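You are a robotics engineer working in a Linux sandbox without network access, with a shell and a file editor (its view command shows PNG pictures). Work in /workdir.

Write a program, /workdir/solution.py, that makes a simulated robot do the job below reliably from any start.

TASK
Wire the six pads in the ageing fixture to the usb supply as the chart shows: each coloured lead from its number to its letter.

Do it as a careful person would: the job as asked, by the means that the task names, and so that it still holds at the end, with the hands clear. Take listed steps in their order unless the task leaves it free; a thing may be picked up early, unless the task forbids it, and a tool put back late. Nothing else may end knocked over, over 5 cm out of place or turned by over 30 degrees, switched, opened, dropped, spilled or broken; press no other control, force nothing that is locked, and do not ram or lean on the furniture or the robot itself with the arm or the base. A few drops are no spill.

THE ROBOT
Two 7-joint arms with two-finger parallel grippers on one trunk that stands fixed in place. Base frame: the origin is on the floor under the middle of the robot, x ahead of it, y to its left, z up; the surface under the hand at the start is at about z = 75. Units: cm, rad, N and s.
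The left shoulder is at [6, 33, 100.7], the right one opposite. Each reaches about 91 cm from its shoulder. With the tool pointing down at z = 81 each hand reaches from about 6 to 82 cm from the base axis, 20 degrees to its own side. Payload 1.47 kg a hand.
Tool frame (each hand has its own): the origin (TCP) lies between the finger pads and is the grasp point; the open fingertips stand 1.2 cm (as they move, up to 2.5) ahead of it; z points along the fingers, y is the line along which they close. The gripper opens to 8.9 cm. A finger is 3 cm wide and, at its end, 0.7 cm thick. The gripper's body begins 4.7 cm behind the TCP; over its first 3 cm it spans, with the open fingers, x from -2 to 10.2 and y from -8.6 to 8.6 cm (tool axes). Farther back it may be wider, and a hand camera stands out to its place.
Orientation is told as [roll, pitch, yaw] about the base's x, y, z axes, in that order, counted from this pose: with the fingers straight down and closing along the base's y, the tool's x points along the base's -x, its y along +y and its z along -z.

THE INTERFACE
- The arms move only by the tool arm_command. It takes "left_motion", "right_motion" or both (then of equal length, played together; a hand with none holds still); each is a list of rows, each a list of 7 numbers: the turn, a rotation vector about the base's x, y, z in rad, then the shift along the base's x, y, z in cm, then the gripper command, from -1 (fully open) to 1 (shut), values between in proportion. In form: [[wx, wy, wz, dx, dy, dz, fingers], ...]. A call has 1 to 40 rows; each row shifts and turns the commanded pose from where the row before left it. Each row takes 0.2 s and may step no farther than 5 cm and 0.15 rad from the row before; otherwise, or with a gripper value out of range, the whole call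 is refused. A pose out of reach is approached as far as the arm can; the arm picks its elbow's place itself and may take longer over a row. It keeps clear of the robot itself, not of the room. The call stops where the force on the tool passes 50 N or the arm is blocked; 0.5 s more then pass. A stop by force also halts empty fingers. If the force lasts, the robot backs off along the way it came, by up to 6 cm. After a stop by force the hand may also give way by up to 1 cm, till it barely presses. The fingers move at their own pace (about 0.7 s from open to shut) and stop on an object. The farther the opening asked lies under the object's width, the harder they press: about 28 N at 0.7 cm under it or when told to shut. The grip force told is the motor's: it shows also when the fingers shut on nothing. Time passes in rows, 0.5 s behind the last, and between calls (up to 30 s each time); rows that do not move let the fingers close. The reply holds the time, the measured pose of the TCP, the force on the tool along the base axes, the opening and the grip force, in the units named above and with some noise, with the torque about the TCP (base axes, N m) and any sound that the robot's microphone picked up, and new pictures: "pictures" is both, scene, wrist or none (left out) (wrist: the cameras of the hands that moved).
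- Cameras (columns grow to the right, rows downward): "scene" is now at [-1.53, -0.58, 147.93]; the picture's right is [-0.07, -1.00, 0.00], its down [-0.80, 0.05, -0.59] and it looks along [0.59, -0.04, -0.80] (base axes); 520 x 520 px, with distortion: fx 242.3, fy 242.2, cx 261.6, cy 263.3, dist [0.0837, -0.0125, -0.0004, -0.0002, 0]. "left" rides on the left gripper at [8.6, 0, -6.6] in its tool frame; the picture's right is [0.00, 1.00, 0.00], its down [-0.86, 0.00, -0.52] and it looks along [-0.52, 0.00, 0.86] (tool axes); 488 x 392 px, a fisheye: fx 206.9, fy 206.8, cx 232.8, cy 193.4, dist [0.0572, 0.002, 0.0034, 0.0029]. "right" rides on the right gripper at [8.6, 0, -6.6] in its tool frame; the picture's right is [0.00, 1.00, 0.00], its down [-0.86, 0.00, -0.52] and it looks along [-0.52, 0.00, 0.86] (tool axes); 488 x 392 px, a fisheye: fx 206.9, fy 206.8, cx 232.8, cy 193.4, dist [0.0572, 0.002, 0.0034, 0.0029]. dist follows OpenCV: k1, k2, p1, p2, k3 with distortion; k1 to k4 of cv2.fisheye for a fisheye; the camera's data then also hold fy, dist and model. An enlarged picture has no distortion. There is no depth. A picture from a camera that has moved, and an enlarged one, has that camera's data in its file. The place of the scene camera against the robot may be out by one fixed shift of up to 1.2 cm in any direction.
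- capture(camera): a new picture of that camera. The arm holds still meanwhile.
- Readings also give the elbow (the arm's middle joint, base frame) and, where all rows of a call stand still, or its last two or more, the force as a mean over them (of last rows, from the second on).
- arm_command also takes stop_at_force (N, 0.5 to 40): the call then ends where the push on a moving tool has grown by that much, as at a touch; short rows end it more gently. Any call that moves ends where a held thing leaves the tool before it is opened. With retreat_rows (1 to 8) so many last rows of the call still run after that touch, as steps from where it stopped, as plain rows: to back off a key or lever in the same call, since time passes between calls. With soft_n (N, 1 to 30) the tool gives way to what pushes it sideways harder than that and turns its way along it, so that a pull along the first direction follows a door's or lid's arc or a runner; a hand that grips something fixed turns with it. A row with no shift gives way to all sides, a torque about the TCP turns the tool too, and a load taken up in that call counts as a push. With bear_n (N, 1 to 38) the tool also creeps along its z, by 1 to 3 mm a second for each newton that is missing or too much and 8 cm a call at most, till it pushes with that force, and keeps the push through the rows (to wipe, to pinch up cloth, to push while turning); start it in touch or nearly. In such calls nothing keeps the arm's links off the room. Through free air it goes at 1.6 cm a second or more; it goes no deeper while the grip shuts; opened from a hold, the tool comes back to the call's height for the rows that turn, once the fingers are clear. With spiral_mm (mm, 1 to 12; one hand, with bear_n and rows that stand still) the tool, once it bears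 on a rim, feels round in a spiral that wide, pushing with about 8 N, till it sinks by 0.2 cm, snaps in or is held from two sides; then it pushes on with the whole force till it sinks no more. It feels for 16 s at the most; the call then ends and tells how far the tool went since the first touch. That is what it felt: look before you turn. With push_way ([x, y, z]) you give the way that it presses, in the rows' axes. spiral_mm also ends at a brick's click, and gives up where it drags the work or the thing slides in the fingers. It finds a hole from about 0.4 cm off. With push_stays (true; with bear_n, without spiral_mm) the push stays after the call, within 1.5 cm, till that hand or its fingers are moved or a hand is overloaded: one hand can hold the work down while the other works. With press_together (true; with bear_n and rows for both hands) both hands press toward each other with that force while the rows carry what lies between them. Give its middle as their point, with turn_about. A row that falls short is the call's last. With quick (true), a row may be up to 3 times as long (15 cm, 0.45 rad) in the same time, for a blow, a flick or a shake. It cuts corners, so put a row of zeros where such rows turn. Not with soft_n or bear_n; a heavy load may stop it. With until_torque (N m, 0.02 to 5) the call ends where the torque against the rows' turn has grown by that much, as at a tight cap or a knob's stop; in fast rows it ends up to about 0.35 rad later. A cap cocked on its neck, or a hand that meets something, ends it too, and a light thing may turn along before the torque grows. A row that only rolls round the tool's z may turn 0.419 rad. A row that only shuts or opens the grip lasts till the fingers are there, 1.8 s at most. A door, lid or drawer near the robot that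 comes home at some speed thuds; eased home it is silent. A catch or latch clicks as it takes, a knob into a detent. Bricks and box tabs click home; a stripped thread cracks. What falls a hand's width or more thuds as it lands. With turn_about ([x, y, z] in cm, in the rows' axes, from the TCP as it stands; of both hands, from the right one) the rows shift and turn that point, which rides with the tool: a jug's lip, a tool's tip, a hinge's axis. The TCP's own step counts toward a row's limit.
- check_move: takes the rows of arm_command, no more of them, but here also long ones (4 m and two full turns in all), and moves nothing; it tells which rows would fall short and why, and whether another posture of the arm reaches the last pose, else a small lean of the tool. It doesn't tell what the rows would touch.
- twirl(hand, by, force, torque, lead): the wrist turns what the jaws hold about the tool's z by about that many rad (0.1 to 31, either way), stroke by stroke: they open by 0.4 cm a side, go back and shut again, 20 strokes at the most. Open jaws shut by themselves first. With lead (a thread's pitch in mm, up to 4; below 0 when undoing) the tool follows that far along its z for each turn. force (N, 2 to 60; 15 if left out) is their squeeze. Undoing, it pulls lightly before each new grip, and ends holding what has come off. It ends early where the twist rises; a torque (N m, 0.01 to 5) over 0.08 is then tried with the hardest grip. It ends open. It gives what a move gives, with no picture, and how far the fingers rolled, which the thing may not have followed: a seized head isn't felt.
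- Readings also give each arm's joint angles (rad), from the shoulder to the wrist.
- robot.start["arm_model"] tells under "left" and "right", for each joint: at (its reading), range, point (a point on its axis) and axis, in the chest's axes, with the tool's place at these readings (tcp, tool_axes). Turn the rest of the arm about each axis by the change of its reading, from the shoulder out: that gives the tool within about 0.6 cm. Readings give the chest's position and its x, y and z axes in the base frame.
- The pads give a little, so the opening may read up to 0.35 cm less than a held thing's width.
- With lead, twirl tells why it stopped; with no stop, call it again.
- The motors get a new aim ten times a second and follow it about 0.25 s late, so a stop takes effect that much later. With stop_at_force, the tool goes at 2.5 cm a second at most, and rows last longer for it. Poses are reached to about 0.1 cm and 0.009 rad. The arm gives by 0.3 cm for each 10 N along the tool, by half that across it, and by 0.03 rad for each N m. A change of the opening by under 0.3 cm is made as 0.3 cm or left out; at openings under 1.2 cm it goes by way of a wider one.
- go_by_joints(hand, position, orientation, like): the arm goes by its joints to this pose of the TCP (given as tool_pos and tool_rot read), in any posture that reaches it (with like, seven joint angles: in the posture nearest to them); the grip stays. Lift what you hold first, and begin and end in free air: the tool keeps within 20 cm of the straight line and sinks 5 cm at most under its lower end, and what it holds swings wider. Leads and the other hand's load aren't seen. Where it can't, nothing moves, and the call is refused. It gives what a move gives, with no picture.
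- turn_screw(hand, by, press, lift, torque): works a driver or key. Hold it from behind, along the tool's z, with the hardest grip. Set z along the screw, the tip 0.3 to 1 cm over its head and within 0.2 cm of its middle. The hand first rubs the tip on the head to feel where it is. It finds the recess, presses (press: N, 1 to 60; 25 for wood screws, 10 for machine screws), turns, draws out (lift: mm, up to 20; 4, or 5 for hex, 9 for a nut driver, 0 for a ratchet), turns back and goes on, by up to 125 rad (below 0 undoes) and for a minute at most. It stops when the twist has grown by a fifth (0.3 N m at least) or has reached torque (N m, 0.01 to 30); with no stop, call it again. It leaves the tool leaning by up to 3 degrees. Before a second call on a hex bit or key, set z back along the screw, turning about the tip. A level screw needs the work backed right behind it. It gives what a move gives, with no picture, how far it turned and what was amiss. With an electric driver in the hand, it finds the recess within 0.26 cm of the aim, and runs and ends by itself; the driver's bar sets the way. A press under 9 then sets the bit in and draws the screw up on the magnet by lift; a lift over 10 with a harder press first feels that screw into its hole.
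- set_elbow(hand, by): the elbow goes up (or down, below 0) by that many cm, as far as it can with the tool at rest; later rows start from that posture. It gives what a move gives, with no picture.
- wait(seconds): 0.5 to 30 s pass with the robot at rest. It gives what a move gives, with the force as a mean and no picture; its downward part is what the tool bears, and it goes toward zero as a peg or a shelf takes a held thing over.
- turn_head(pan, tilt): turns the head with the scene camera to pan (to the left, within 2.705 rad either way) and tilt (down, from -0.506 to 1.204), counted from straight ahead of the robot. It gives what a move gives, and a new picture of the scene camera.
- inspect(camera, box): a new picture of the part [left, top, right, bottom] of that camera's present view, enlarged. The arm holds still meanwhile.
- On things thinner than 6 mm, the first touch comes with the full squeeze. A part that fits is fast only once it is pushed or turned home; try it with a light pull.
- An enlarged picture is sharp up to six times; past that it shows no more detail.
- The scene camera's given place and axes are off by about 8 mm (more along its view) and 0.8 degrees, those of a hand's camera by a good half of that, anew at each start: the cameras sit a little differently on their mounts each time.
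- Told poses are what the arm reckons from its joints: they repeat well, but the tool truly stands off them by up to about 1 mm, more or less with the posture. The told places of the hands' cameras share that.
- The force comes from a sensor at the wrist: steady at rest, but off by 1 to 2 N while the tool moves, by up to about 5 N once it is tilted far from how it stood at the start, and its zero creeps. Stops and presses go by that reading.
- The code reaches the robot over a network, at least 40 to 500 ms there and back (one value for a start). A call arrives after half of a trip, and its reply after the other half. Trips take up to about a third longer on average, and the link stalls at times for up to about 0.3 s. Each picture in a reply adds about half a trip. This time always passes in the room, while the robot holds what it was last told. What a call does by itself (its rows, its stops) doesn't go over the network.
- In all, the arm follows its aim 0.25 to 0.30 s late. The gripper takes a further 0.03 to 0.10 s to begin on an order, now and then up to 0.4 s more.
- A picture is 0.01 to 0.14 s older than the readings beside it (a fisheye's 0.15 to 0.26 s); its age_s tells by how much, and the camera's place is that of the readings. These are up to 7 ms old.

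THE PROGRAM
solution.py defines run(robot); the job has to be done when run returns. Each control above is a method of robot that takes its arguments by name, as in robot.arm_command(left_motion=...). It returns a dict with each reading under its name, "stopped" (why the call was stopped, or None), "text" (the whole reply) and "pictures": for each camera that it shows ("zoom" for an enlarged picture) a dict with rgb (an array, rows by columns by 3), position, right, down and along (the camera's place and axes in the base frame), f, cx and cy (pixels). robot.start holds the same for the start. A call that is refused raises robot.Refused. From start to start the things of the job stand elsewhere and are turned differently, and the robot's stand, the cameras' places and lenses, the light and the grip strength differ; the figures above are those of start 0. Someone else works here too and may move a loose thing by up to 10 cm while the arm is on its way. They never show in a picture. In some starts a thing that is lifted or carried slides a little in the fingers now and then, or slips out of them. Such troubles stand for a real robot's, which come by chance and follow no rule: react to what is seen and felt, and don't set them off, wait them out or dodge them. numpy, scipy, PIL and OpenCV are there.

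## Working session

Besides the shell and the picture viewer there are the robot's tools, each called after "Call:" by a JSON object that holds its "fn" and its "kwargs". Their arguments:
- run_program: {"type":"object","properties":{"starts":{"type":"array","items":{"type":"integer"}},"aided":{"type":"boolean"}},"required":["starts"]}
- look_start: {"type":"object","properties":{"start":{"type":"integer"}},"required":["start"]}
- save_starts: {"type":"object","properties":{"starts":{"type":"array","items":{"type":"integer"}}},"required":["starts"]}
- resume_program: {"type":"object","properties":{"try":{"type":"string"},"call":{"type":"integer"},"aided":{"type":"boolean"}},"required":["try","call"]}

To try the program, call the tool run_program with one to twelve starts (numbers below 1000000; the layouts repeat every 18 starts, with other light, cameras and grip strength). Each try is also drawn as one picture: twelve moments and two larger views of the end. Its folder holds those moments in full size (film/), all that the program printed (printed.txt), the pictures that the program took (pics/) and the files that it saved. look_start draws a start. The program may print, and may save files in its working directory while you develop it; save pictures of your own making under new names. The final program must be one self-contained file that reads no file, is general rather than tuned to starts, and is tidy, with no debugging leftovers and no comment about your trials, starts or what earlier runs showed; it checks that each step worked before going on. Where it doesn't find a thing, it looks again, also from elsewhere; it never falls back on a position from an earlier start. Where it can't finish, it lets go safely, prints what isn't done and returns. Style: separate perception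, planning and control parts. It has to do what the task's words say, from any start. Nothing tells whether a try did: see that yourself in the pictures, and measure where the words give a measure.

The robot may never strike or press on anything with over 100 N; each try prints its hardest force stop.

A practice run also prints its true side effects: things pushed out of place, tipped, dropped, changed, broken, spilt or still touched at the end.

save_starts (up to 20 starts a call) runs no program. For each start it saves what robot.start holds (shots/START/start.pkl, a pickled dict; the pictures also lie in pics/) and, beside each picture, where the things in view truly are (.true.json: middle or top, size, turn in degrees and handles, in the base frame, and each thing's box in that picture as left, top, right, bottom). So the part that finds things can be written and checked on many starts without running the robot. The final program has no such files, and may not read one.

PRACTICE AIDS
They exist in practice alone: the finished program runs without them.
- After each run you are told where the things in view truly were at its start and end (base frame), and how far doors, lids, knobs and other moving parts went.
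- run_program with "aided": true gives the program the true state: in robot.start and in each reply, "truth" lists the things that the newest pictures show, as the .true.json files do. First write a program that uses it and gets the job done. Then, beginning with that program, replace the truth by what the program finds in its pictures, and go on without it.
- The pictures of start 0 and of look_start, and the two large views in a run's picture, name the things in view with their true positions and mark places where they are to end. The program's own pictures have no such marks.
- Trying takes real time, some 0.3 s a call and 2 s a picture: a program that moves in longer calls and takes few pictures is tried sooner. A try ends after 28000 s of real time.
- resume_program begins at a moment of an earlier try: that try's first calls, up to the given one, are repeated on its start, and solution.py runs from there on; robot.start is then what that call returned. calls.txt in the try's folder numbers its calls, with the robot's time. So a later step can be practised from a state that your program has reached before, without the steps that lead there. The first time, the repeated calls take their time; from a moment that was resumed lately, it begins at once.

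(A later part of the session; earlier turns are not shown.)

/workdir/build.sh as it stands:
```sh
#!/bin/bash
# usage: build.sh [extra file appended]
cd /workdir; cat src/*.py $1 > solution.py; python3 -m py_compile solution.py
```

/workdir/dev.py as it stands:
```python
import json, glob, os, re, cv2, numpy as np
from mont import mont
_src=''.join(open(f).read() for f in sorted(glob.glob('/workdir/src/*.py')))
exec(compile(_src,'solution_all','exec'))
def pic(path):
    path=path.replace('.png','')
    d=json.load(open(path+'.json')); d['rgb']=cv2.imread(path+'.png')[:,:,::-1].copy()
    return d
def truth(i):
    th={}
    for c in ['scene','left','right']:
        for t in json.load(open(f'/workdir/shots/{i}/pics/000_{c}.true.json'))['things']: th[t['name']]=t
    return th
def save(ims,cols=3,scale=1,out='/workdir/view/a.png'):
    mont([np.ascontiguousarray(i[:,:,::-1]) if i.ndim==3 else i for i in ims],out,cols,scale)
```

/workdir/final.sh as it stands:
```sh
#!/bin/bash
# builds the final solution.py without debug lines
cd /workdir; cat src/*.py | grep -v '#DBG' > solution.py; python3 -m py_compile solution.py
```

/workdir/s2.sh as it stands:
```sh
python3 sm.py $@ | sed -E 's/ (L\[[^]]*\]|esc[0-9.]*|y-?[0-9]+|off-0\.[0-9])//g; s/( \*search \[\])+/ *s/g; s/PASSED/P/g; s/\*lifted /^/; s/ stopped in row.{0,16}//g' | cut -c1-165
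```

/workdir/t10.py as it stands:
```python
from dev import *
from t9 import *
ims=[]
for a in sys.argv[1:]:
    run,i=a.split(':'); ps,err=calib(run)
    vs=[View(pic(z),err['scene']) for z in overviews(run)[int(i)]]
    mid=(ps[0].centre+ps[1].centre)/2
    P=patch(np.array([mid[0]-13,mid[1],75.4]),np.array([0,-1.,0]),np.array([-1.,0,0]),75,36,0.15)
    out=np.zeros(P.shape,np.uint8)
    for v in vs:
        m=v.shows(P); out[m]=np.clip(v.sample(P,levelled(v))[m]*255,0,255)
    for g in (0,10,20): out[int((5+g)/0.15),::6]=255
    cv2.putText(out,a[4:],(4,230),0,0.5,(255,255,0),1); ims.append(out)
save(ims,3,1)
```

Call:
{"fn": "run_program", "kwargs": {"starts": [9,13]}}

```text
start 9: the program ran to its end; ended at 137 s after 80 calls; force stops 0; side effects: none; picture: runs/033_start9/film.png
truly, at the start (base frame, cm): red test lead middle [41.9, 28.4, 75.2]; wide red plug middle [37.8, 13.5, 75.4], turned 172.0 degrees; small red plug middle [41.9, 12.9, 75.4], turned 172.0 degrees; yellow test lead middle [23.3, -21.3, 75.0]; wide yellow plug middle [27.1, -6.4, 75.4], turned -22.0 degrees; small yellow plug middle [31.0, -7.9, 75.4], turned -22.0 degrees; blue test lead middle [49.4, -30.9, 75.2]; wide blue plug middle [44.4, -16.3, 75.4], turned 11.0 degrees; small blue plug middle [48.6, -15.5, 75.4], turned 11.0 degrees; white test lead middle [47.7, 24.9, 75.2]; wide white plug middle [45.6, 9.6, 75.4], turned 180.0 degrees; small white plug middle [49.8, 9.5, 75.4], turned 180.0 degrees; black test lead middle [28.7, 26.3, 75.2]; wide black plug middle [25.6, 11.1, 75.4], turned 176.0 degrees; small black plug middle [29.8, 10.8, 75.4], turned 176.0 degrees; orange test lead middle [34.4, -34.1, 75.2]
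truly, at the end (base frame, cm): red test lead middle [41.9, 28.4, 75.2]; wide red plug middle [37.8, 13.5, 75.4], turned 172.0 degrees; small red plug middle [41.9, 12.9, 75.4], turned 172.0 degrees; yellow test lead middle [23.3, -21.3, 75.0]; wide yellow plug middle [27.1, -6.4, 75.4], turned -22.0 degrees; small yellow plug middle [31.0, -7.9, 75.4], turned -22.0 degrees; blue test lead middle [49.4, -30.9, 75.2]; wide blue plug middle [44.4, -16.3, 75.4], turned 11.0 degrees; small blue plug middle [48.6, -15.5, 75.4], turned 11.0 degrees; white test lead middle [42.9, 21.8, 75.4]; wide white plug middle [40.8, 4.5, 75.4], turned 180.0 degrees; small white plug middle [45.8, 9.3, 75.4], turned 166.0 degrees; black test lead middle [28.7, 26.3, 75.2]; wide black plug middle [25.6, 11.1, 75.4], turned 176.0 degrees; small black plug middle [29.8, 10.8, 75.4], turned 176.0 degrees; orange test lead middle [34.4, -34.1, 75.2]
try 1 [[51.6, 10.7, 79.2], [51.4, -21.8, 79.2]]
try 2 [[51.5, 10.6, 79.2], [51.4, -21.8, 79.2]]
try 3 [[51.8, 10.7, 79.2], [51.6, -21.7, 79.2]]
Not done (too many tries were needed). Not plugged in: the red lead's wide plug, the yellow lead's wide plug, the blue lead's wide plug, the white lead's wide plug, the black lead's wide plug, the orange lead's wide plug, the red lead's small plug, the yellow lead's small plug, the blue lead's small plug, the white lead's small plug, the black lead's small plug, the orange lead's small plug
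seated 0 actions 2 probes 0 pops 0

start 13: the program ran to its end; ended at 209 s after 111 calls; force stops 0; side effects: none; picture: runs/033_start13/film.png
truly, at the start (base frame, cm): red test lead middle [48.7, 16.1, 75.2]; wide red plug middle [49.8, 0.6, 75.4], turned -168.0 degrees; small red plug middle [53.9, 1.5, 75.4], turned -168.0 degrees; yellow test lead middle [36.5, -41.5, 73.9]; wide yellow plug middle [42.1, -27.3, 75.5], turned -30.0 degrees; small yellow plug middle [45.7, -29.4, 75.4], turned -30.0 degrees; blue test lead middle [63.9, -43.4, 75.3]; wide blue plug middle [59.3, -29.2, 75.4], turned 17.0 degrees; small blue plug middle [63.3, -27.9, 75.4], turned 17.0 degrees; white test lead middle [60.4, 2.5, 75.2]; wide white plug middle [60.2, -13.3, 75.4], turned -157.0 degrees; small white plug middle [64.1, -11.7, 75.4], turned -157.0 degrees; black test lead middle [46.4, 3.1, 75.2]; wide black plug middle [46.0, -11.1, 75.4], turned 164.0 degrees; small black plug middle [50.0, -12.3, 75.4], turned 164.0 degrees; orange test lead middle [60.6, -35.4, 75.2]
truly, at the end (base frame, cm): red test lead middle [48.7, 16.1, 75.2]; wide red plug middle [49.8, 0.6, 75.4], turned -168.0 degrees; small red plug middle [53.9, 1.5, 75.4], turned -168.0 degrees; yellow test lead middle [36.5, -41.5, 73.9]; wide yellow plug middle [42.1, -27.3, 75.5], turned -30.0 degrees; small yellow plug middle [45.7, -29.4, 75.4], turned -30.0 degrees; blue test lead middle [63.7, -39.8, 75.6]; wide blue plug middle [59.2, -29.1, 75.4], turned 14.0 degrees; small blue plug middle [67.1, -34.7, 79.1], turned -90.0 degrees; white test lead middle [57.3, 0.6, 75.3]; wide white plug middle [60.2, -13.6, 75.4], turned -147.0 degrees; small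 white plug middle [56.3, -14.1, 75.4], turned -158.0 degrees; black test lead middle [46.4, 3.1, 75.2]; wide black plug middle [46.0, -11.1, 75.4], turned 164.0 degrees; small black plug middle [50.0, -12.3, 75.4], turned 164.0 degrees; orange test lead middle [60.6, -35.4, 75.2]
try 1 [[70.9, 2.6, 79.2], [70.8, -30.9, 79.2]]
try 2 [[70.4, 2.8, 79.2], [70.2, -30.6, 79.2]]
try 3 [[71.1, 2.5, 79.2], [71.2, -31.1, 79.2]]
Not done (too many tries were needed). Not plugged in: the red lead's wide plug, the yellow lead's wide plug, the blue lead's wide plug, the white lead's wide plug, the black lead's wide plug, the orange lead's wide plug, the red lead's small plug, the yellow lead's small plug, the white lead's small plug, the black lead's small plug, the orange lead's small plug
seated 1 actions 2 probes 1 pops 0
```

```bash
cd /workdir && sed -i 's/^TIME_CAP=.*/TIME_CAP=3300/' dbg.py && ./build.sh dbg.py && rm -rf src_034 && cp -r src src_034
```

```text
(no output)
```

Call:
{"fn": "run_program", "kwargs": {"starts": [72,74,76,77,81,82,84,87,91,111,104,107]}}

```text
start 72: the program ran to its end; ended at 925 s after 478 calls; force stops 0; side effects: none; picture: runs/034_start72/film.png
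truly, at the start (base frame, cm): red test lead middle [50.3, 7.9, 75.2]; wide red plug middle [52.2, -7.4, 75.4], turned -168.0 degrees; small red plug middle [56.3, -6.5, 75.4], turned -168.0 degrees; yellow test lead middle [35.1, -20.0, 75.2]; wide yellow plug middle [37.8, -4.8, 75.4], turned -18.0 degrees; small yellow plug middle [41.8, -6.1, 75.4], turned -18.0 degrees; blue test lead middle [57.2, -34.3, 75.2]; wide blue plug middle [54.6, -19.9, 75.4], turned 18.0 degrees; small blue plug middle [58.6, -18.5, 75.4], turned 18.0 degrees; white test lead middle [53.9, 22.0, 75.2]; wide white plug middle [54.0, 6.5, 75.4], turned -172.0 degrees; small white plug middle [58.2, 7.1, 75.4], turned -172.0 degrees; black test lead middle [37.7, 21.1, 75.2]; wide black plug middle [39.7, 5.7, 75.4], turned -165.0 degrees; small black plug middle [43.8, 6.8, 75.4], turned -165.0 degrees; orange test lead middle [40.1, -28.9, 75.2]
truly, at the end (base frame, cm): red test lead middle [54.9, 2.1, 76.6]; wide red plug middle [62.1, 21.8, 79.2], turned -90.0 degrees; small red plug middle [62.1, -15.7, 79.2], turned -90.0 degrees; yellow test lead middle [51.2, 0.1, 76.9]; wide yellow plug middle [62.1, 17.3, 79.2], turned -90.0 degrees; small yellow plug middle [62.1, -11.2, 79.2], turned -90.0 degrees; blue test lead middle [55.2, -8.1, 76.6]; wide blue plug middle [62.1, 12.8, 79.1], turned -90.0 degrees; small blue plug middle [62.1, -24.7, 79.2], turned -90.0 degrees; white test lead middle [58.9, -2.0, 76.4]; wide white plug middle [62.1, 8.3, 79.2], turned -90.0 degrees; small white plug middle [62.1, -20.1, 79.1], turned -94.0 degrees; black test lead middle [50.7, -14.6, 77.2]; wide black plug middle [62.1, 3.8, 79.2], turned -90.0 degrees; small black plug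 middle [62.1, -33.6, 79.1], turned -93.0 degrees; orange test lead middle [51.5, -17.0, 76.5]
seated 12 actions 14 probes 14 pops 0

start 74: the program ran to its end; ended at 1094 s after 501 calls; force stops 0; side effects: none; picture: runs/034_start74/film.png
truly, at the start (base frame, cm): red test lead middle [52.7, 21.9, 75.4]; wide red plug middle [45.5, 7.9, 75.4], turned 160.0 degrees; small red plug middle [49.6, 7.1, 75.4], turned 160.0 degrees; yellow test lead middle [41.6, -23.8, 75.2]; wide yellow plug middle [39.0, -8.5, 75.4], turned 2.0 degrees; small yellow plug middle [43.2, -8.4, 75.4], turned 2.0 degrees; blue test lead middle [56.3, -26.4, 75.2]; wide blue plug middle [56.2, -10.6, 75.4], turned -23.0 degrees; small blue plug middle [60.1, -12.2, 75.4], turned -23.0 degrees; white test lead middle [56.2, 18.2, 75.2]; wide white plug middle [55.7, 3.1, 75.4], turned 178.0 degrees; small white plug middle [59.9, 2.9, 75.4], turned -173.0 degrees; black test lead middle [40.8, 23.5, 75.2]; wide black plug middle [35.6, 8.9, 75.4], turned 168.0 degrees; small black plug middle [39.7, 8.1, 75.4], turned 168.0 degrees; orange test lead middle [50.8, -32.4, 75.2]
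truly, at the end (base frame, cm): red test lead middle [55.9, -1.4, 77.4]; wide red plug middle [62.0, 16.8, 79.2], turned -90.0 degrees; small red plug middle [62.1, -20.7, 79.2], turned 89.0 degrees; yellow test lead middle [51.6, -2.3, 77.1]; wide yellow plug middle [62.1, 12.3, 79.2], turned 90.0 degrees; small yellow plug middle [62.1, -16.2, 79.2], turned -90.0 degrees; blue test lead middle [55.6, -11.4, 76.7]; wide blue plug middle [62.1, 7.8, 79.2], turned -90.0 degrees; small blue plug middle [62.1, -29.7, 79.2], turned -91.0 degrees; white test lead middle [57.1, -12.0, 76.3]; wide white plug middle [62.1, 3.3, 79.2], turned -90.0 degrees; small white plug middle [62.1, -25.2, 79.2], turned -90.0 degrees; black test lead middle [51.4, -19.4, 77.2]; wide black plug middle [62.1, -1.2, 79.2], turned -89.0 degrees; small black plug middle [62.1, -38.7, 79.2], turned -90.0 degrees; orange test lead middle [54.6, -20.6, 77.1]
seated 12 actions 17 probes 12 pops 0

start 76: the program ran to its end; ended at 1235 s after 529 calls; force stops 0; side effects: none; picture: runs/034_start76/film.png
truly, at the start (base frame, cm): red test lead middle [40.9, 29.9, 75.2]; wide red plug middle [37.8, 14.8, 75.4], turned 176.0 degrees; small red plug middle [42.0, 14.5, 75.4], turned 176.0 degrees; yellow test lead middle [36.9, -33.7, 75.2]; wide yellow plug middle [26.8, -22.0, 75.4], turned 33.0 degrees; small yellow plug middle [30.4, -19.7, 75.4], turned 33.0 degrees; blue test lead middle [48.1, -34.9, 75.2]; wide blue plug middle [43.8, -20.0, 75.4], turned 8.0 degrees; small blue plug middle [48.0, -19.4, 75.4], turned 8.0 degrees; white test lead middle [48.1, 28.4, 75.2]; wide white plug middle [46.0, 14.1, 75.4], turned 161.0 degrees; small white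 plug middle [50.0, 12.7, 75.4], turned 161.0 degrees; black test lead middle [32.8, 16.4, 75.2]; wide black plug middle [29.2, 1.3, 75.4], turned 174.0 degrees; small black plug middle [33.4, 0.9, 75.4], turned 174.0 degrees; orange test lead middle [45.4, -27.1, 75.3]
truly, at the end (base frame, cm): red test lead middle [46.6, 3.4, 76.5]; wide red plug middle [52.1, 21.8, 79.2], turned -90.0 degrees; small red plug middle [52.1, -15.7, 79.2], turned -90.0 degrees; yellow test lead middle [38.9, 2.5, 76.5]; wide yellow plug middle [52.1, 17.3, 79.1], turned -90.0 degrees; small yellow plug middle [52.1, -11.2, 79.2], turned -90.0 degrees; blue test lead middle [45.7, -8.6, 76.7]; wide blue plug middle [52.1, 12.8, 79.2], turned -90.0 degrees; small blue plug middle [52.1, -24.7, 79.2], turned -90.0 degrees; white test lead middle [46.1, -4.2, 76.7]; wide white plug middle [52.1, 8.3, 79.2], turned -90.0 degrees; small white plug middle [52.1, -20.2, 79.2], turned -90.0 degrees; black test lead middle [41.0, -15.0, 77.0]; wide black plug middle [52.1, 3.8, 79.2], turned -90.0 degrees; small black plug middle [52.1, -33.7, 79.2], turned 90.0 degrees; orange test lead middle [44.4, -18.6, 76.2]
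seated 12 actions 18 probes 16 pops 0

start 77: the program ran to its end; ended at 1110 s after 565 calls; force stops 0; side effects: none; picture: runs/034_start77/film.png
truly, at the start (base frame, cm): red test lead middle [40.0, 21.8, 75.3]; wide red plug middle [41.1, 6.6, 75.6], turned -169.0 degrees; small red plug middle [45.1, 7.0, 75.5], turned -167.0 degrees; yellow test lead middle [32.7, -20.2, 75.2]; wide yellow plug middle [36.2, -5.2, 75.4], turned -20.0 degrees; small yellow plug middle [40.1, -6.6, 75.4], turned -19.0 degrees; blue test lead middle [51.5, -30.1, 75.2]; wide blue plug middle [49.7, -14.8, 75.4], turned -1.0 degrees; small blue plug middle [53.9, -14.8, 75.4], turned -1.0 degrees; white test lead middle [53.0, 18.4, 75.3]; wide white plug middle [51.6, 3.8, 75.4], turned 168.0 degrees; small white plug middle [55.7, 2.9, 75.4], turned 168.0 degrees; black test lead middle [42.4, 15.2, 75.3]; wide black plug middle [32.1, 3.7, 75.4], turned 146.0 degrees; small black plug middle [35.6, 1.3, 75.4], turned 146.0 degrees; orange test lead middle [33.4, -27.9, 75.3]
truly, at the end (base frame, cm): red test lead middle [50.2, 2.7, 77.9]; wide red plug middle [57.1, 21.8, 79.2], turned -89.0 degrees; small red plug middle [57.1, -15.7, 79.2], turned -91.0 degrees; yellow test lead middle [45.7, 3.0, 77.6]; wide yellow plug middle [57.1, 17.3, 79.3], turned 90.0 degrees; small yellow plug middle [57.1, -11.2, 79.2], turned -90.0 degrees; blue test lead middle [51.5, -8.8, 76.6]; wide blue plug middle [57.1, 12.8, 79.2], turned -89.0 degrees; small blue plug middle [57.1, -24.7, 79.2], turned -91.0 degrees; white test lead middle [53.0, -3.7, 76.5]; wide white plug middle [57.1, 8.3, 79.3], turned -90.0 degrees; small white plug middle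 [57.1, -20.2, 79.2], turned -90.0 degrees; black test lead middle [48.0, -12.1, 77.0]; wide black plug middle [57.0, 3.8, 79.3], turned -90.0 degrees; small black plug middle [57.1, -33.7, 79.2], turned 90.0 degrees; orange test lead middle [49.7, -16.2, 76.7]
seated 12 actions 19 probes 12 pops 0

start 81: the program ran to its end; ended at 870 s after 460 calls; force stops 0; side effects: none; picture: runs/034_start81/film.png
truly, at the start (base frame, cm): red test lead middle [41.9, 28.4, 75.2]; wide red plug middle [37.8, 13.5, 75.4], turned 172.0 degrees; small red plug middle [41.9, 12.9, 75.4], turned 172.0 degrees; yellow test lead middle [23.3, -21.3, 75.0]; wide yellow plug middle [27.1, -6.4, 75.4], turned -22.0 degrees; small yellow plug middle [31.0, -7.9, 75.4], turned -22.0 degrees; blue test lead middle [49.4, -30.9, 75.2]; wide blue plug middle [44.4, -16.3, 75.4], turned 11.0 degrees; small blue plug middle [48.6, -15.5, 75.4], turned 11.0 degrees; white test lead middle [47.7, 24.9, 75.2]; wide white plug middle [45.6, 9.6, 75.4], turned 180.0 degrees; small white plug middle [49.8, 9.5, 75.4], turned 180.0 degrees; black test lead middle [28.7, 26.3, 75.2]; wide black plug middle [25.6, 11.1, 75.4], turned 176.0 degrees; small black plug middle [29.8, 10.8, 75.4], turned 176.0 degrees; orange test lead middle [34.4, -34.1, 75.2]
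truly, at the end (base frame, cm): red test lead middle [47.2, 4.1, 77.0]; wide red plug middle [52.1, 21.8, 79.2], turned -90.0 degrees; small red plug middle [52.1, -15.7, 79.2], turned 90.0 degrees; yellow test lead middle [38.8, 2.8, 76.6]; wide yellow plug middle [52.1, 17.3, 79.2], turned -90.0 degrees; small yellow plug middle [52.1, -11.2, 79.2], turned -90.0 degrees; blue test lead middle [47.1, -8.9, 76.6]; wide blue plug middle [52.1, 12.8, 79.2], turned -90.0 degrees; small blue plug middle [52.1, -24.7, 79.2], turned -92.0 degrees; white test lead middle [48.7, -2.1, 76.7]; wide white plug middle [52.1, 8.3, 79.2], turned -90.0 degrees; small white plug middle [52.1, -20.2, 79.2], turned -90.0 degrees; black test lead middle [43.1, -14.8, 77.0]; wide black plug middle [52.1, 3.7, 79.2], turned -90.0 degrees; small black plug middle [52.1, -33.7, 79.2], turned -90.0 degrees; orange test lead middle [43.3, -18.2, 76.3]
seated 12 actions 14 probes 18 pops 0

start 82: the program ran to its end; ended at 1153 s after 599 calls; force stops 0; side effects: none; picture: runs/034_start82/film.png
truly, at the start (base frame, cm): red test lead middle [44.6, 13.9, 75.2]; wide red plug middle [45.1, -1.4, 75.4], turned -172.0 degrees; small red plug middle [49.3, -1.1, 75.4], turned -172.0 degrees; yellow test lead middle [32.5, -25.5, 75.0]; wide yellow plug middle [35.4, -10.4, 75.4], turned -19.0 degrees; small yellow plug middle [39.5, -11.6, 75.4], turned -19.0 degrees; blue test lead middle [57.8, -19.0, 75.2]; wide blue plug middle [55.8, -4.5, 75.4], turned 16.0 degrees; small blue plug middle [59.8, -3.3, 75.4], turned 16.0 degrees; white test lead middle [56.0, 28.5, 75.2]; wide white plug middle [54.6, 13.1, 75.4], turned -177.0 degrees; small white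 plug middle [58.8, 13.3, 75.4], turned -177.0 degrees; black test lead middle [36.7, 22.0, 75.2]; wide black plug middle [35.9, 6.3, 75.4], turned 175.0 degrees; small black plug middle [40.0, 7.2, 75.4], turned -177.0 degrees; orange test lead middle [33.7, -15.4, 75.0]
truly, at the end (base frame, cm): red test lead middle [53.4, 8.8, 76.9]; wide red plug middle [62.1, 26.8, 79.2], turned -90.0 degrees; small red plug middle [62.1, -10.7, 79.2], turned -90.0 degrees; yellow test lead middle [48.7, 8.5, 76.7]; wide yellow plug middle [62.1, 22.3, 79.2], turned -90.0 degrees; small yellow plug middle [62.1, -6.2, 79.2], turned -90.0 degrees; blue test lead middle [55.1, -1.1, 77.0]; wide blue plug middle [62.1, 17.8, 79.2], turned -90.0 degrees; small blue plug middle [62.1, -19.7, 79.2], turned -90.0 degrees; white test lead middle [55.7, 1.7, 76.4]; wide white plug middle [62.1, 13.3, 79.2], turned -90.0 degrees; small white plug middle [62.1, -15.2, 79.2], turned -90.0 degrees; black test lead middle [50.8, -10.5, 77.1]; wide black plug middle [62.1, 8.7, 79.2], turned -88.0 degrees; small black plug middle [62.1, -28.7, 79.2], turned 90.0 degrees; orange test lead middle [48.7, -10.2, 76.8]
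seated 12 actions 22 probes 14 pops 0

start 84: the program ran to its end; ended at 1894 s after 967 calls; force stops 0; side effects: none; picture: runs/034_start84/film.png
truly, at the start (base frame, cm): red test lead middle [38.4, 17.6, 75.2]; wide red plug middle [39.6, 2.2, 75.4], turned -168.0 degrees; small red plug middle [43.8, 3.0, 75.4], turned -168.0 degrees; yellow test lead middle [26.4, -14.4, 75.2]; wide yellow plug middle [28.0, 1.0, 75.4], turned -14.0 degrees; small yellow plug middle [32.1, 0.0, 75.4], turned -14.0 degrees; blue test lead middle [47.6, -21.6, 75.2]; wide blue plug middle [44.9, -7.6, 75.4], turned 24.0 degrees; small blue plug middle [48.8, -5.9, 75.4], turned 24.0 degrees; white test lead middle [47.8, 29.8, 75.2]; wide white plug middle [46.0, 15.8, 75.4], turned 158.0 degrees; small white plug middle [49.9, 14.2, 75.4], turned 158.0 degrees; black test lead middle [28.5, 39.6, 75.2]; wide black plug middle [29.0, 24.1, 75.4], turned -170.0 degrees; small black plug middle [33.1, 24.8, 75.4], turned -170.0 degrees; orange test lead middle [37.5, -21.8, 75.2]
truly, at the end (base frame, cm): red test lead middle [44.9, 13.7, 77.8]; wide red plug middle [52.1, 31.7, 79.2], turned -89.0 degrees; small red plug middle [52.1, -5.7, 79.2], turned -90.0 degrees; yellow test lead middle [38.8, 12.5, 76.9]; wide yellow plug middle [52.1, 27.2, 79.2], turned -89.0 degrees; small yellow plug middle [52.1, -1.2, 79.2], turned -90.0 degrees; blue test lead middle [40.9, 4.5, 76.3]; wide blue plug middle [52.1, 22.8, 79.2], turned -90.0 degrees; small blue plug middle [52.1, -14.7, 79.2], turned -90.0 degrees; white test lead middle [48.0, 9.0, 76.6]; wide white plug middle [52.1, 18.2, 79.2], turned -90.0 degrees; small white plug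 middle [52.1, -10.2, 79.2], turned -90.0 degrees; black test lead middle [42.8, -4.8, 77.0]; wide black plug middle [52.1, 13.7, 79.2], turned -90.0 degrees; small black plug middle [52.1, -23.7, 79.2], turned -90.0 degrees; orange test lead middle [43.4, -9.2, 78.2]
seated 12 actions 41 probes 21 pops 3

start 87: the program ran to its end; ended at 1044 s after 529 calls; force stops 0; side effects: none; picture: runs/034_start87/film.png
truly, at the start (base frame, cm): red test lead middle [50.3, 8.5, 75.3]; wide red plug middle [43.5, -5.1, 75.4], turned 161.0 degrees; small red plug middle [47.4, -6.5, 75.4], turned 161.0 degrees; yellow test lead middle [41.1, -22.9, 75.2]; wide yellow plug middle [34.9, -8.6, 75.4], turned 16.0 degrees; small yellow plug middle [39.0, -7.6, 75.4], turned 16.0 degrees; blue test lead middle [54.1, -33.0, 75.2]; wide blue plug middle [50.9, -17.9, 75.4], turned 4.0 degrees; small blue plug middle [55.1, -17.5, 75.4], turned 4.0 degrees; white test lead middle [44.5, 22.2, 75.2]; wide white plug middle [49.5, 7.5, 75.4], turned -153.0 degrees; small white plug middle [53.2, 9.4, 75.4], turned -153.0 degrees; black test lead middle [31.5, 26.6, 75.2]; wide black plug middle [31.1, 11.1, 75.4], turned -174.0 degrees; small black plug middle [35.3, 11.6, 75.4], turned -174.0 degrees; orange test lead middle [39.6, -34.1, 75.3]
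truly, at the end (base frame, cm): red test lead middle [52.6, 3.5, 76.5]; wide red plug middle [57.1, 21.8, 79.3], turned -90.0 degrees; small red plug middle [57.1, -15.7, 79.2], turned -90.0 degrees; yellow test lead middle [43.8, 2.0, 76.5]; wide yellow plug middle [57.1, 17.3, 79.2], turned -89.0 degrees; small yellow plug middle [57.1, -11.2, 79.2], turned -90.0 degrees; blue test lead middle [52.4, -6.4, 77.1]; wide blue plug middle [57.1, 12.8, 79.2], turned -90.0 degrees; small blue plug middle [57.1, -24.7, 79.2], turned -91.0 degrees; white test lead middle [51.0, -1.4, 76.3]; wide white plug middle [57.1, 8.3, 79.2], turned -90.0 degrees; small white plug middle [57.1, -20.2, 79.1], turned -90.0 degrees; black test lead middle [45.9, -14.5, 77.2]; wide black plug middle [57.1, 3.8, 79.2], turned -90.0 degrees; small black plug middle [57.1, -33.7, 79.2], turned -90.0 degrees; orange test lead middle [48.2, -17.9, 76.5]
seated 12 actions 19 probes 12 pops 0

start 91: the program ran to its end; ended at 1096 s after 543 calls; force stops 0; side effects: none; picture: runs/034_start91/film.png
truly, at the start (base frame, cm): red test lead middle [54.8, 1.9, 75.3]; wide red plug middle [52.6, -13.7, 75.4], turned -179.0 degrees; small red plug middle [56.9, -13.2, 75.4], turned 179.0 degrees; yellow test lead middle [39.3, -34.4, 75.2]; wide yellow plug middle [36.4, -19.2, 75.4], turned 3.0 degrees; small yellow plug middle [40.6, -18.9, 75.4], turned 3.0 degrees; blue test lead middle [55.3, -35.9, 75.3]; wide blue plug middle [55.9, -20.3, 75.4], turned -11.0 degrees; small blue plug middle [60.2, -21.3, 75.4], turned -11.0 degrees; white test lead middle [58.4, 9.2, 75.3]; wide white plug middle [54.7, -5.8, 75.4], turned 171.0 degrees; small white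 plug middle [58.9, -6.3, 75.4], turned 175.0 degrees; black test lead middle [54.1, 6.3, 75.4]; wide black plug middle [42.7, -5.3, 75.4], turned 144.0 degrees; small black plug middle [47.4, -6.8, 75.5], turned 140.0 degrees; orange test lead middle [53.3, -43.1, 75.3]
truly, at the end (base frame, cm): red test lead middle [56.0, -7.4, 77.7]; wide red plug middle [62.1, 11.8, 79.2], turned -89.0 degrees; small red plug middle [62.1, -25.7, 79.2], turned -90.0 degrees; yellow test lead middle [51.0, -7.1, 77.2]; wide yellow plug middle [62.1, 7.3, 79.2], turned 90.0 degrees; small yellow plug middle [62.1, -21.2, 79.2], turned -90.0 degrees; blue test lead middle [52.0, -17.4, 76.8]; wide blue plug middle [62.1, 2.8, 79.2], turned -90.0 degrees; small blue plug middle [62.1, -34.7, 79.2], turned -90.0 degrees; white test lead middle [57.8, -12.3, 77.4]; wide white plug middle [62.1, -1.7, 79.2], turned -90.0 degrees; small white plug middle [62.1, -30.2, 79.2], turned -90.0 degrees; black test lead middle [56.4, -20.2, 78.3]; wide black plug middle [62.1, -6.2, 79.2], turned -90.0 degrees; small black plug middle [62.1, -43.7, 79.2], turned -92.0 degrees; orange test lead middle [59.2, -28.5, 78.8]
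seated 12 actions 21 probes 12 pops 0

start 111: the program ran to its end; ended at 939 s after 469 calls; force stops 0; side effects: none; picture: runs/034_start111/film.png
truly, at the start (base frame, cm): red test lead middle [34.7, 18.9, 75.3]; wide red plug middle [41.4, 5.4, 75.4], turned -146.0 degrees; small red plug middle [44.9, 7.7, 75.4], turned -146.0 degrees; yellow test lead middle [39.3, -29.7, 75.2]; wide yellow plug middle [32.1, -16.0, 75.4], turned 20.0 degrees; small yellow plug middle [36.1, -14.6, 75.4], turned 20.0 degrees; blue test lead middle [52.7, -21.6, 75.2]; wide blue plug middle [50.8, -6.9, 75.4], turned 13.0 degrees; small blue plug middle [54.9, -5.9, 75.4], turned 13.0 degrees; white test lead middle [54.7, 22.5, 75.2]; wide white plug middle [51.9, 7.3, 75.4], turned 177.0 degrees; small white plug middle [56.1, 7.1, 75.4], turned 177.0 degrees; black test lead middle [43.9, 28.2, 75.2]; wide black plug middle [33.9, 16.4, 75.4], turned 147.0 degrees; small black plug middle [37.4, 14.1, 75.4], turned 147.0 degrees; orange test lead middle [38.2, -22.5, 75.3]
truly, at the end (base frame, cm): red test lead middle [51.4, 2.4, 78.3]; wide red plug middle [57.1, 21.8, 79.2], turned -90.0 degrees; small red plug middle [57.1, -15.7, 79.2], turned -90.0 degrees; yellow test lead middle [43.8, 2.6, 76.8]; wide yellow plug middle [57.1, 17.3, 79.2], turned -90.0 degrees; small yellow plug middle [57.1, -11.2, 79.2], turned -90.0 degrees; blue test lead middle [50.2, -6.2, 76.4]; wide blue plug middle [57.1, 12.8, 79.2], turned -90.0 degrees; small blue plug middle [57.1, -24.7, 79.2], turned -90.0 degrees; white test lead middle [52.3, -4.1, 76.7]; wide white plug middle [57.1, 8.3, 79.2], turned -90.0 degrees; small white plug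 middle [57.1, -20.2, 79.2], turned -90.0 degrees; black test lead middle [46.7, -13.5, 77.0]; wide black plug middle [57.1, 3.8, 79.2], turned -90.0 degrees; small black plug middle [57.1, -33.7, 79.2], turned -90.0 degrees; orange test lead middle [49.1, -15.3, 76.8]
seated 12 actions 15 probes 12 pops 0

start 104: the program ran to its end; ended at 1003 s after 502 calls; force stops 0; side effects: none; picture: runs/034_start104/film.png
truly, at the start (base frame, cm): red test lead middle [46.3, 24.2, 75.2]; wide red plug middle [45.4, 8.8, 75.4], turned -175.0 degrees; small red plug middle [49.6, 9.1, 75.4], turned -175.0 degrees; yellow test lead middle [41.2, -25.9, 75.2]; wide yellow plug middle [42.6, -10.9, 75.4], turned -7.0 degrees; small yellow plug middle [46.8, -11.4, 75.4], turned -7.0 degrees; blue test lead middle [49.9, -39.4, 75.3]; wide blue plug middle [54.8, -24.9, 75.4], turned -23.0 degrees; small blue plug middle [58.6, -26.5, 75.4], turned -27.0 degrees; white test lead middle [53.8, 12.6, 75.2]; wide white plug middle [55.4, -2.8, 75.4], turned -166.0 degrees; small white plug middle [59.5, -1.9, 75.4], turned -166.0 degrees; black test lead middle [38.9, 19.9, 75.2]; wide black plug middle [37.9, 4.4, 75.4], turned -176.0 degrees; small black plug middle [42.1, 4.7, 75.4], turned -176.0 degrees; orange test lead middle [48.4, -33.7, 75.3]
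truly, at the end (base frame, cm): red test lead middle [51.9, -2.8, 76.4]; wide red plug middle [62.1, 16.8, 79.2], turned -89.0 degrees; small red plug middle [62.1, -20.7, 79.2], turned 90.0 degrees; yellow test lead middle [51.8, -4.6, 76.9]; wide yellow plug middle [62.1, 12.3, 79.2], turned -89.0 degrees; small yellow plug middle [62.1, -16.2, 79.2], turned -90.0 degrees; blue test lead middle [57.6, -12.6, 76.7]; wide blue plug middle [62.1, 7.7, 79.2], turned -90.0 degrees; small blue plug middle [62.1, -29.7, 79.2], turned -92.0 degrees; white test lead middle [57.1, -6.1, 76.9]; wide white plug middle [62.1, 3.3, 79.2], turned -90.0 degrees; small white plug middle [62.1, -25.2, 79.2], turned -90.0 degrees; black test lead middle [51.0, -19.9, 77.5]; wide black plug middle [62.1, -1.2, 79.2], turned -90.0 degrees; small black plug middle [62.1, -38.7, 79.3], turned -90.0 degrees; orange test lead middle [57.9, -22.4, 77.4]
seated 12 actions 17 probes 14 pops 0

start 107: the program ran to its end; ended at 1139 s after 555 calls; force stops 0; side effects: none; picture: runs/034_start107/film.png
truly, at the start (base frame, cm): red test lead middle [34.8, 26.9, 75.3]; wide red plug middle [41.6, 12.9, 75.4], turned -146.0 degrees; small red plug middle [45.3, 15.6, 75.5], turned -148.0 degrees; yellow test lead middle [40.6, -25.5, 75.4]; wide yellow plug middle [32.1, -13.0, 75.4], turned 19.0 degrees; small yellow plug middle [34.5, -11.1, 75.4], turned 25.0 degrees; blue test lead middle [54.3, -24.2, 75.2]; wide blue plug middle [49.4, -9.5, 75.4], turned 10.0 degrees; small blue plug middle [53.6, -8.7, 75.4], turned 10.0 degrees; white test lead middle [53.8, 20.0, 75.2]; wide white plug middle [50.4, 4.8, 75.4], turned 175.0 degrees; small white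 plug middle [54.5, 4.5, 75.4], turned 175.0 degrees; black test lead middle [41.9, 27.6, 75.3]; wide black plug middle [32.3, 15.6, 75.5], turned 150.0 degrees; small black plug middle [36.2, 13.0, 75.5], turned 149.0 degrees; orange test lead middle [40.9, -15.8, 75.2]
truly, at the end (base frame, cm): red test lead middle [49.4, 7.2, 78.0]; wide red plug middle [57.0, 26.7, 79.2], turned -86.0 degrees; small red plug middle [57.1, -10.7, 79.2], turned -90.0 degrees; yellow test lead middle [43.7, 7.0, 76.7]; wide yellow plug middle [57.1, 22.3, 79.2], turned -89.0 degrees; small yellow plug middle [57.1, -6.2, 79.2], turned -90.0 degrees; blue test lead middle [51.9, -3.6, 76.5]; wide blue plug middle [57.1, 17.8, 79.2], turned -89.0 degrees; small blue plug middle [57.1, -19.7, 79.2], turned -91.0 degrees; white test lead middle [53.3, 3.0, 76.3]; wide white plug middle [57.1, 13.3, 79.2], turned -90.0 degrees; small white plug middle [57.1, -15.2, 79.2], turned -91.0 degrees; black test lead middle [50.8, -8.0, 77.5]; wide black plug middle [57.1, 8.8, 79.2], turned -89.0 degrees; small black plug middle [57.1, -28.7, 79.2], turned 90.0 degrees; orange test lead middle [48.1, -11.4, 77.1]
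seated 12 actions 16 probes 12 pops 0
```

```bash
cd /workdir; sh s2.sh 034_start84 | cut -c1-200; python3 t10.py 034_start84:0 034_start84:6 034_start84:12 034_start84:14 034_start84:17 034_start84:20 034_start84:24 034_start84:28 034_start84:32
```

```text
0 50 0+12 wwhite 46,15 r MOVE  => g1.64 laid(43 21 0.12)
1 98 0+12 swhite 50,14 r SWEEP => dn0.13 swept
2 128 0+12 wblue 44,-7 l MOVE  => g1.64 laid(43 -13 0.23)
3 170 0+12 sblue 48,-5 r SWEEP => swept
4 200 0+12 swhite 45,14 r  => g1.32 t-0.07 p S19 
5 263 1+11 wwhite 42,17 l PULL at(42,24) by(-6,2) => g0.32
6 293 1+11 wwhite 39,19 r in1 => ld0.16 en-0.11 g1.64 t0.20 p*7 S19 [-0.01 -0.49]
7 385 2+10 sblue 45,-6 l => g1.32 t0.06 p S19 
8 445 3+9 wblue 42,-12 l  => g1.64 t0.17 p S19 
9 509 4+8 sred 43,2 r  => g1.32 t0.02 p S19 
10 560 5+7 wred 39,1 l in1  => g1.64 t0.35 p S19 
11 624 6+6 sorange 39,-6 r PULL at(39,-12) by(0,-6) => g0.32
12 666 6+6 sorange 39,-12 l => g1.32 t0.02 p S17 
13 717 7+5 worange 37,-7 l  => g1.64 t0.19 p S19 
14 770 8+4 syellow 35,0 s1.08 l in-2 => en0.26 dn0.23 g1.32 t0.11 p S19 
15 829 9+3 wyellow 27,1 l  => g1.64 t0.26 p S19 
16 888 10+2 wblack 29,24 r  => g1.64 t0.15 p S19 
17 943 11+1 sblack 39,24 r in-1  => en0.15 dn0.12 g1.32 *stop0.2 SNAG[0.2, 0.1, -0.3]
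18 994 11+1 sblack 48,-15 r SWEEP => swept
19 1018 11+1 sblack 45,-16 r in1 => g1.32 t-0.06 p S19  *slack2.9>0.5 !!['pop'] None OUT orange small
20 1074 11+1 sorange 51,-21 l PULL at(44,-19) by(-16,12) => dn0.39 g0.28 *stop1.3 SNAG[1.2, 0.5, 0.0] OUT black small *s
21 1132 10+2 sblack 55,-24 s0.00 r SWEEP => dn0.71 !!['pop'] None
22 1149 10+2 sorange 51,-20 r SWEEP => dn0.68
23 1170 10+2 sorange 51,-20 r SWEEP => dn0.71
24 1189 10+2 sorange 51,-20 r SWEEP => dn0.71
25 1207 10+2 sorange 51,-20 r SWEEP => dn0.68
26 1225 10+2 sblack 51,-24 r SWEEP => dn0.70
27 1245 10+2 sblack 51,-24 r SWEEP => dn0.69
28 1266 10+2 sblack 51,-24 r SWEEP => dn0.71
29 1286 10+2 sblack 51,-24 r SWEEP => dn0.42 swept
30 1314 10+2 sorange 47,-20 r => ld0.11 dn0.63 g0.0
31 1337 10+2 sblack 48,-23 r SWEEP => swept
32 1366 10+2 sorange 46,-20 l in1  => g1.32 t0.83 laid(38 -27 0.15)
33 1430 10+2 sblack 45,-24 r  => g1.27 t0.02 p S19 
34 1472 11+1 sorange 39,-27 l  => dn0.19 g1.53 h0.0
35 1501 11+1 sorange 39,-28 l => g1.48 h1.53 ^1.53 laid(42 -25 0.35)
36 1545 11+1 sorange 42,-25 r PASS off-1.4  => dn0.14 g0.8 ^0.80 P1.36 P1.32 t0.39 p S19  !!['pop'] None *slack1.6>0.2 OUT orange small
37 1674 11+1 sorange 51,-19 l PULL at(42,-17) by(-10,7) => dn0.34 g0.24
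38 1708 11+1 sorange 44,-15 r MOVE off2.0  => g1.32 laid(40 -22 0.06)
39 1745 11+1 sorange 38,-21 l  => dn0.21 g0.8
40 1771 11+1 sorange 38,-21 r PASS off-1.4 in-1  => en0.15 dn0.18 g0.84 ^0.80 P1.32 P1.32 t-0.66 p S19 [0.00 0.28]
```

View /workdir/view/a.png

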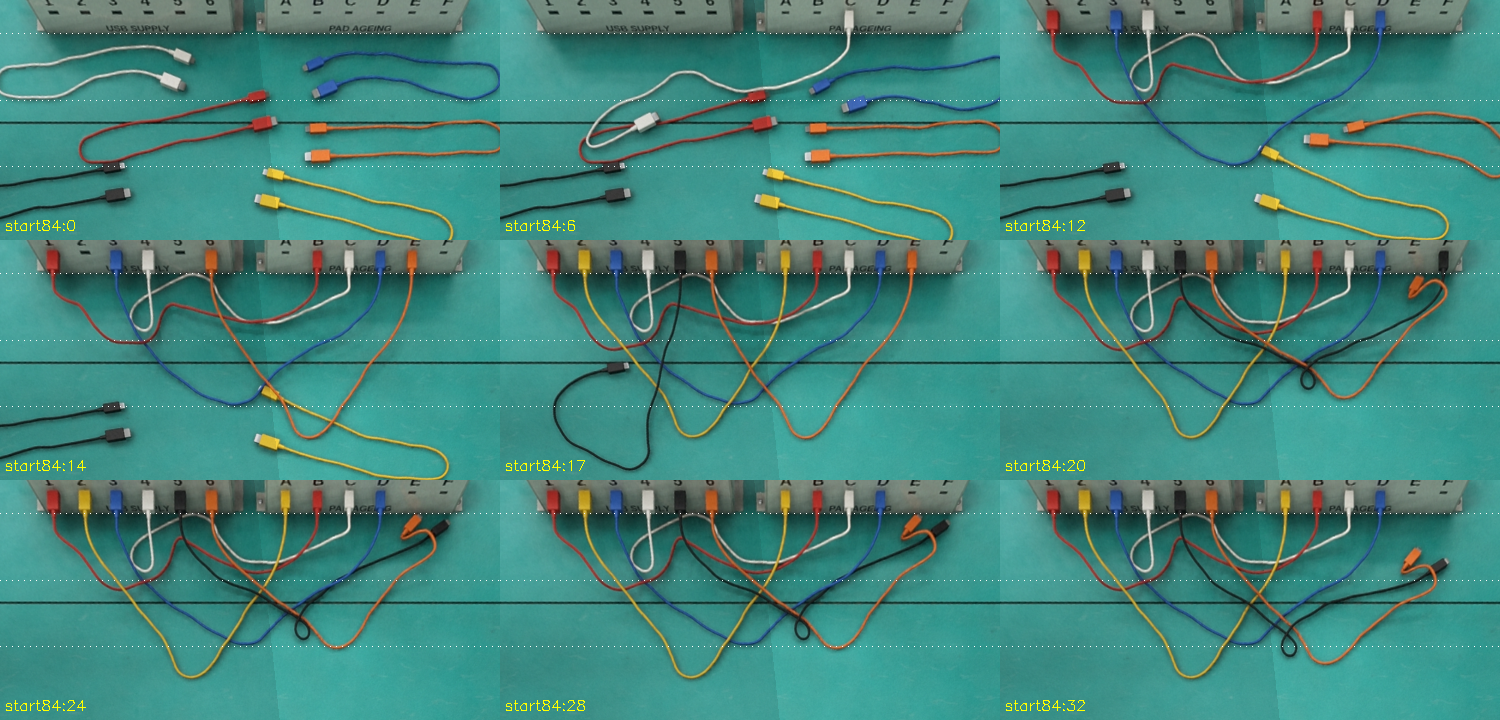

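```bash
cd /workdir && cat src/*.py | grep -v '#DBG' > /tmp/final.py && cat > lint.py <<'E'
import ast,sys,re,collections
src=open(sys.argv[1]).read(); t=ast.parse(src); L=src.split('\n')
names=collections.Counter(n.id for n in ast.walk(t) if isinstance(n,ast.Name) and isinstance(n.ctx,ast.Load))
attrs=collections.Counter(n.attr for n in ast.walk(t) if isinstance(n,ast.Attribute) and isinstance(n.ctx,ast.Load))
for n in ast.walk(t):
    if isinstance(n,(ast.Import,ast.ImportFrom)):
        for a in n.names:
            if not names[(a.asname or a.name)]: print('unused import',a.name)
    if isinstance(n,(ast.FunctionDef,ast.ClassDef)) and not names[n.name] and not attrs[n.name] and not n.name.startswith('__'): print('unused def',n.name)
    if isinstance(n,ast.Attribute) and isinstance(n.ctx,ast.Store) and not attrs[n.attr]: print('unused attr',n.attr)
    if isinstance(n,ast.FunctionDef):
        loads={m.id for m in ast.walk(n) if isinstance(m,ast.Name) and isinstance(m.ctx,ast.Load)}
        for m in ast.walk(n):
            if isinstance(m,ast.Name) and isinstance(m.ctx,ast.Store) and m.id not in loads and m.id!='_': print('unused local',n.name,m.id)
        for a in n.args.args:
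            if a.arg not in loads and a.arg!='self': print('unused arg',n.name,a.arg)
for n in t.body:
    if isinstance(n,ast.Assign):
        for m in ast.walk(n):
            if isinstance(m,ast.Name) and isinstance(m.ctx,ast.Store) and not names[m.id]: print('unused const',m.id)
    if isinstance(n,(ast.FunctionDef,ast.ClassDef)):
        k=(n.decorator_list[0].lineno if n.decorator_list else n.lineno)-2
        if not (L[k]=='' and (L[k-1]=='' or L[k-1].startswith('# ==='))): print('spacing',n.name)
        if not ast.get_docstring(n): print('no doc',n.name,end='; ')
import builtins
defined={n.name for n in ast.walk(t) if isinstance(n,(ast.FunctionDef,ast.ClassDef))}|{n.id for n in ast.walk(t) if isinstance(n,ast.Name) and isinstance(n.ctx,ast.Store)}|{a.arg for n in ast.walk(t) if isinstance(n,ast.arguments) for a in n.args+n.kwonlyargs+[x for x in (n.vararg,n.kwarg) if x]}|{(a.asname or a.name) for n in ast.walk(t) if isinstance(n,(ast.Import,ast.ImportFrom)) for a in n.names}|{n.name for n in ast.walk(t) if isinstance(n,ast.ExceptHandler)}
print('\nundefined',[n for n in names if n not in defined and not hasattr(builtins,n)])
print('long',[(i+1,len(l)) for i,l in enumerate(L) if len(l)>120], 'lines',len(L))
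print('triple blanks',[i for i in range(len(L)-2) if L[i]==L[i+1]==L[i+2]==''])
E
python3 lint.py /tmp/final.py; grep -n -B3 -A2 '^# =====' /tmp/final.py | grep -v '# =====' | grep -v '^--' | grep '# '
```

```text
no doc heading; no doc wrap; no doc box_corners; no doc grey; no doc ramp; no doc is_mat; no doc in_reach; no doc cheapest; no doc run; 
undefined []
long [(336, 125), (860, 125), (905, 121), (1112, 121)] lines 1982
triple blanks [731, 732]
19-# Sizes of the parts and of the robot
69-# Geometry
162-# Perception: the socket rows and the chart
375-# Perception: where the cameras truly sit
413-# Perception: the leads on the table
737-# Planning
740-REACH = (30.0, 70.0)       # of the wrist from the shoulder, seen from above
1286-# Control
1289-STIFFNESS = np.array([[25.0, 0.0, -9.5], [0.0, 13.0, 0.0], [-9.5, 0.0, 17.0]])   # N/cm: outward, sideways, up
```

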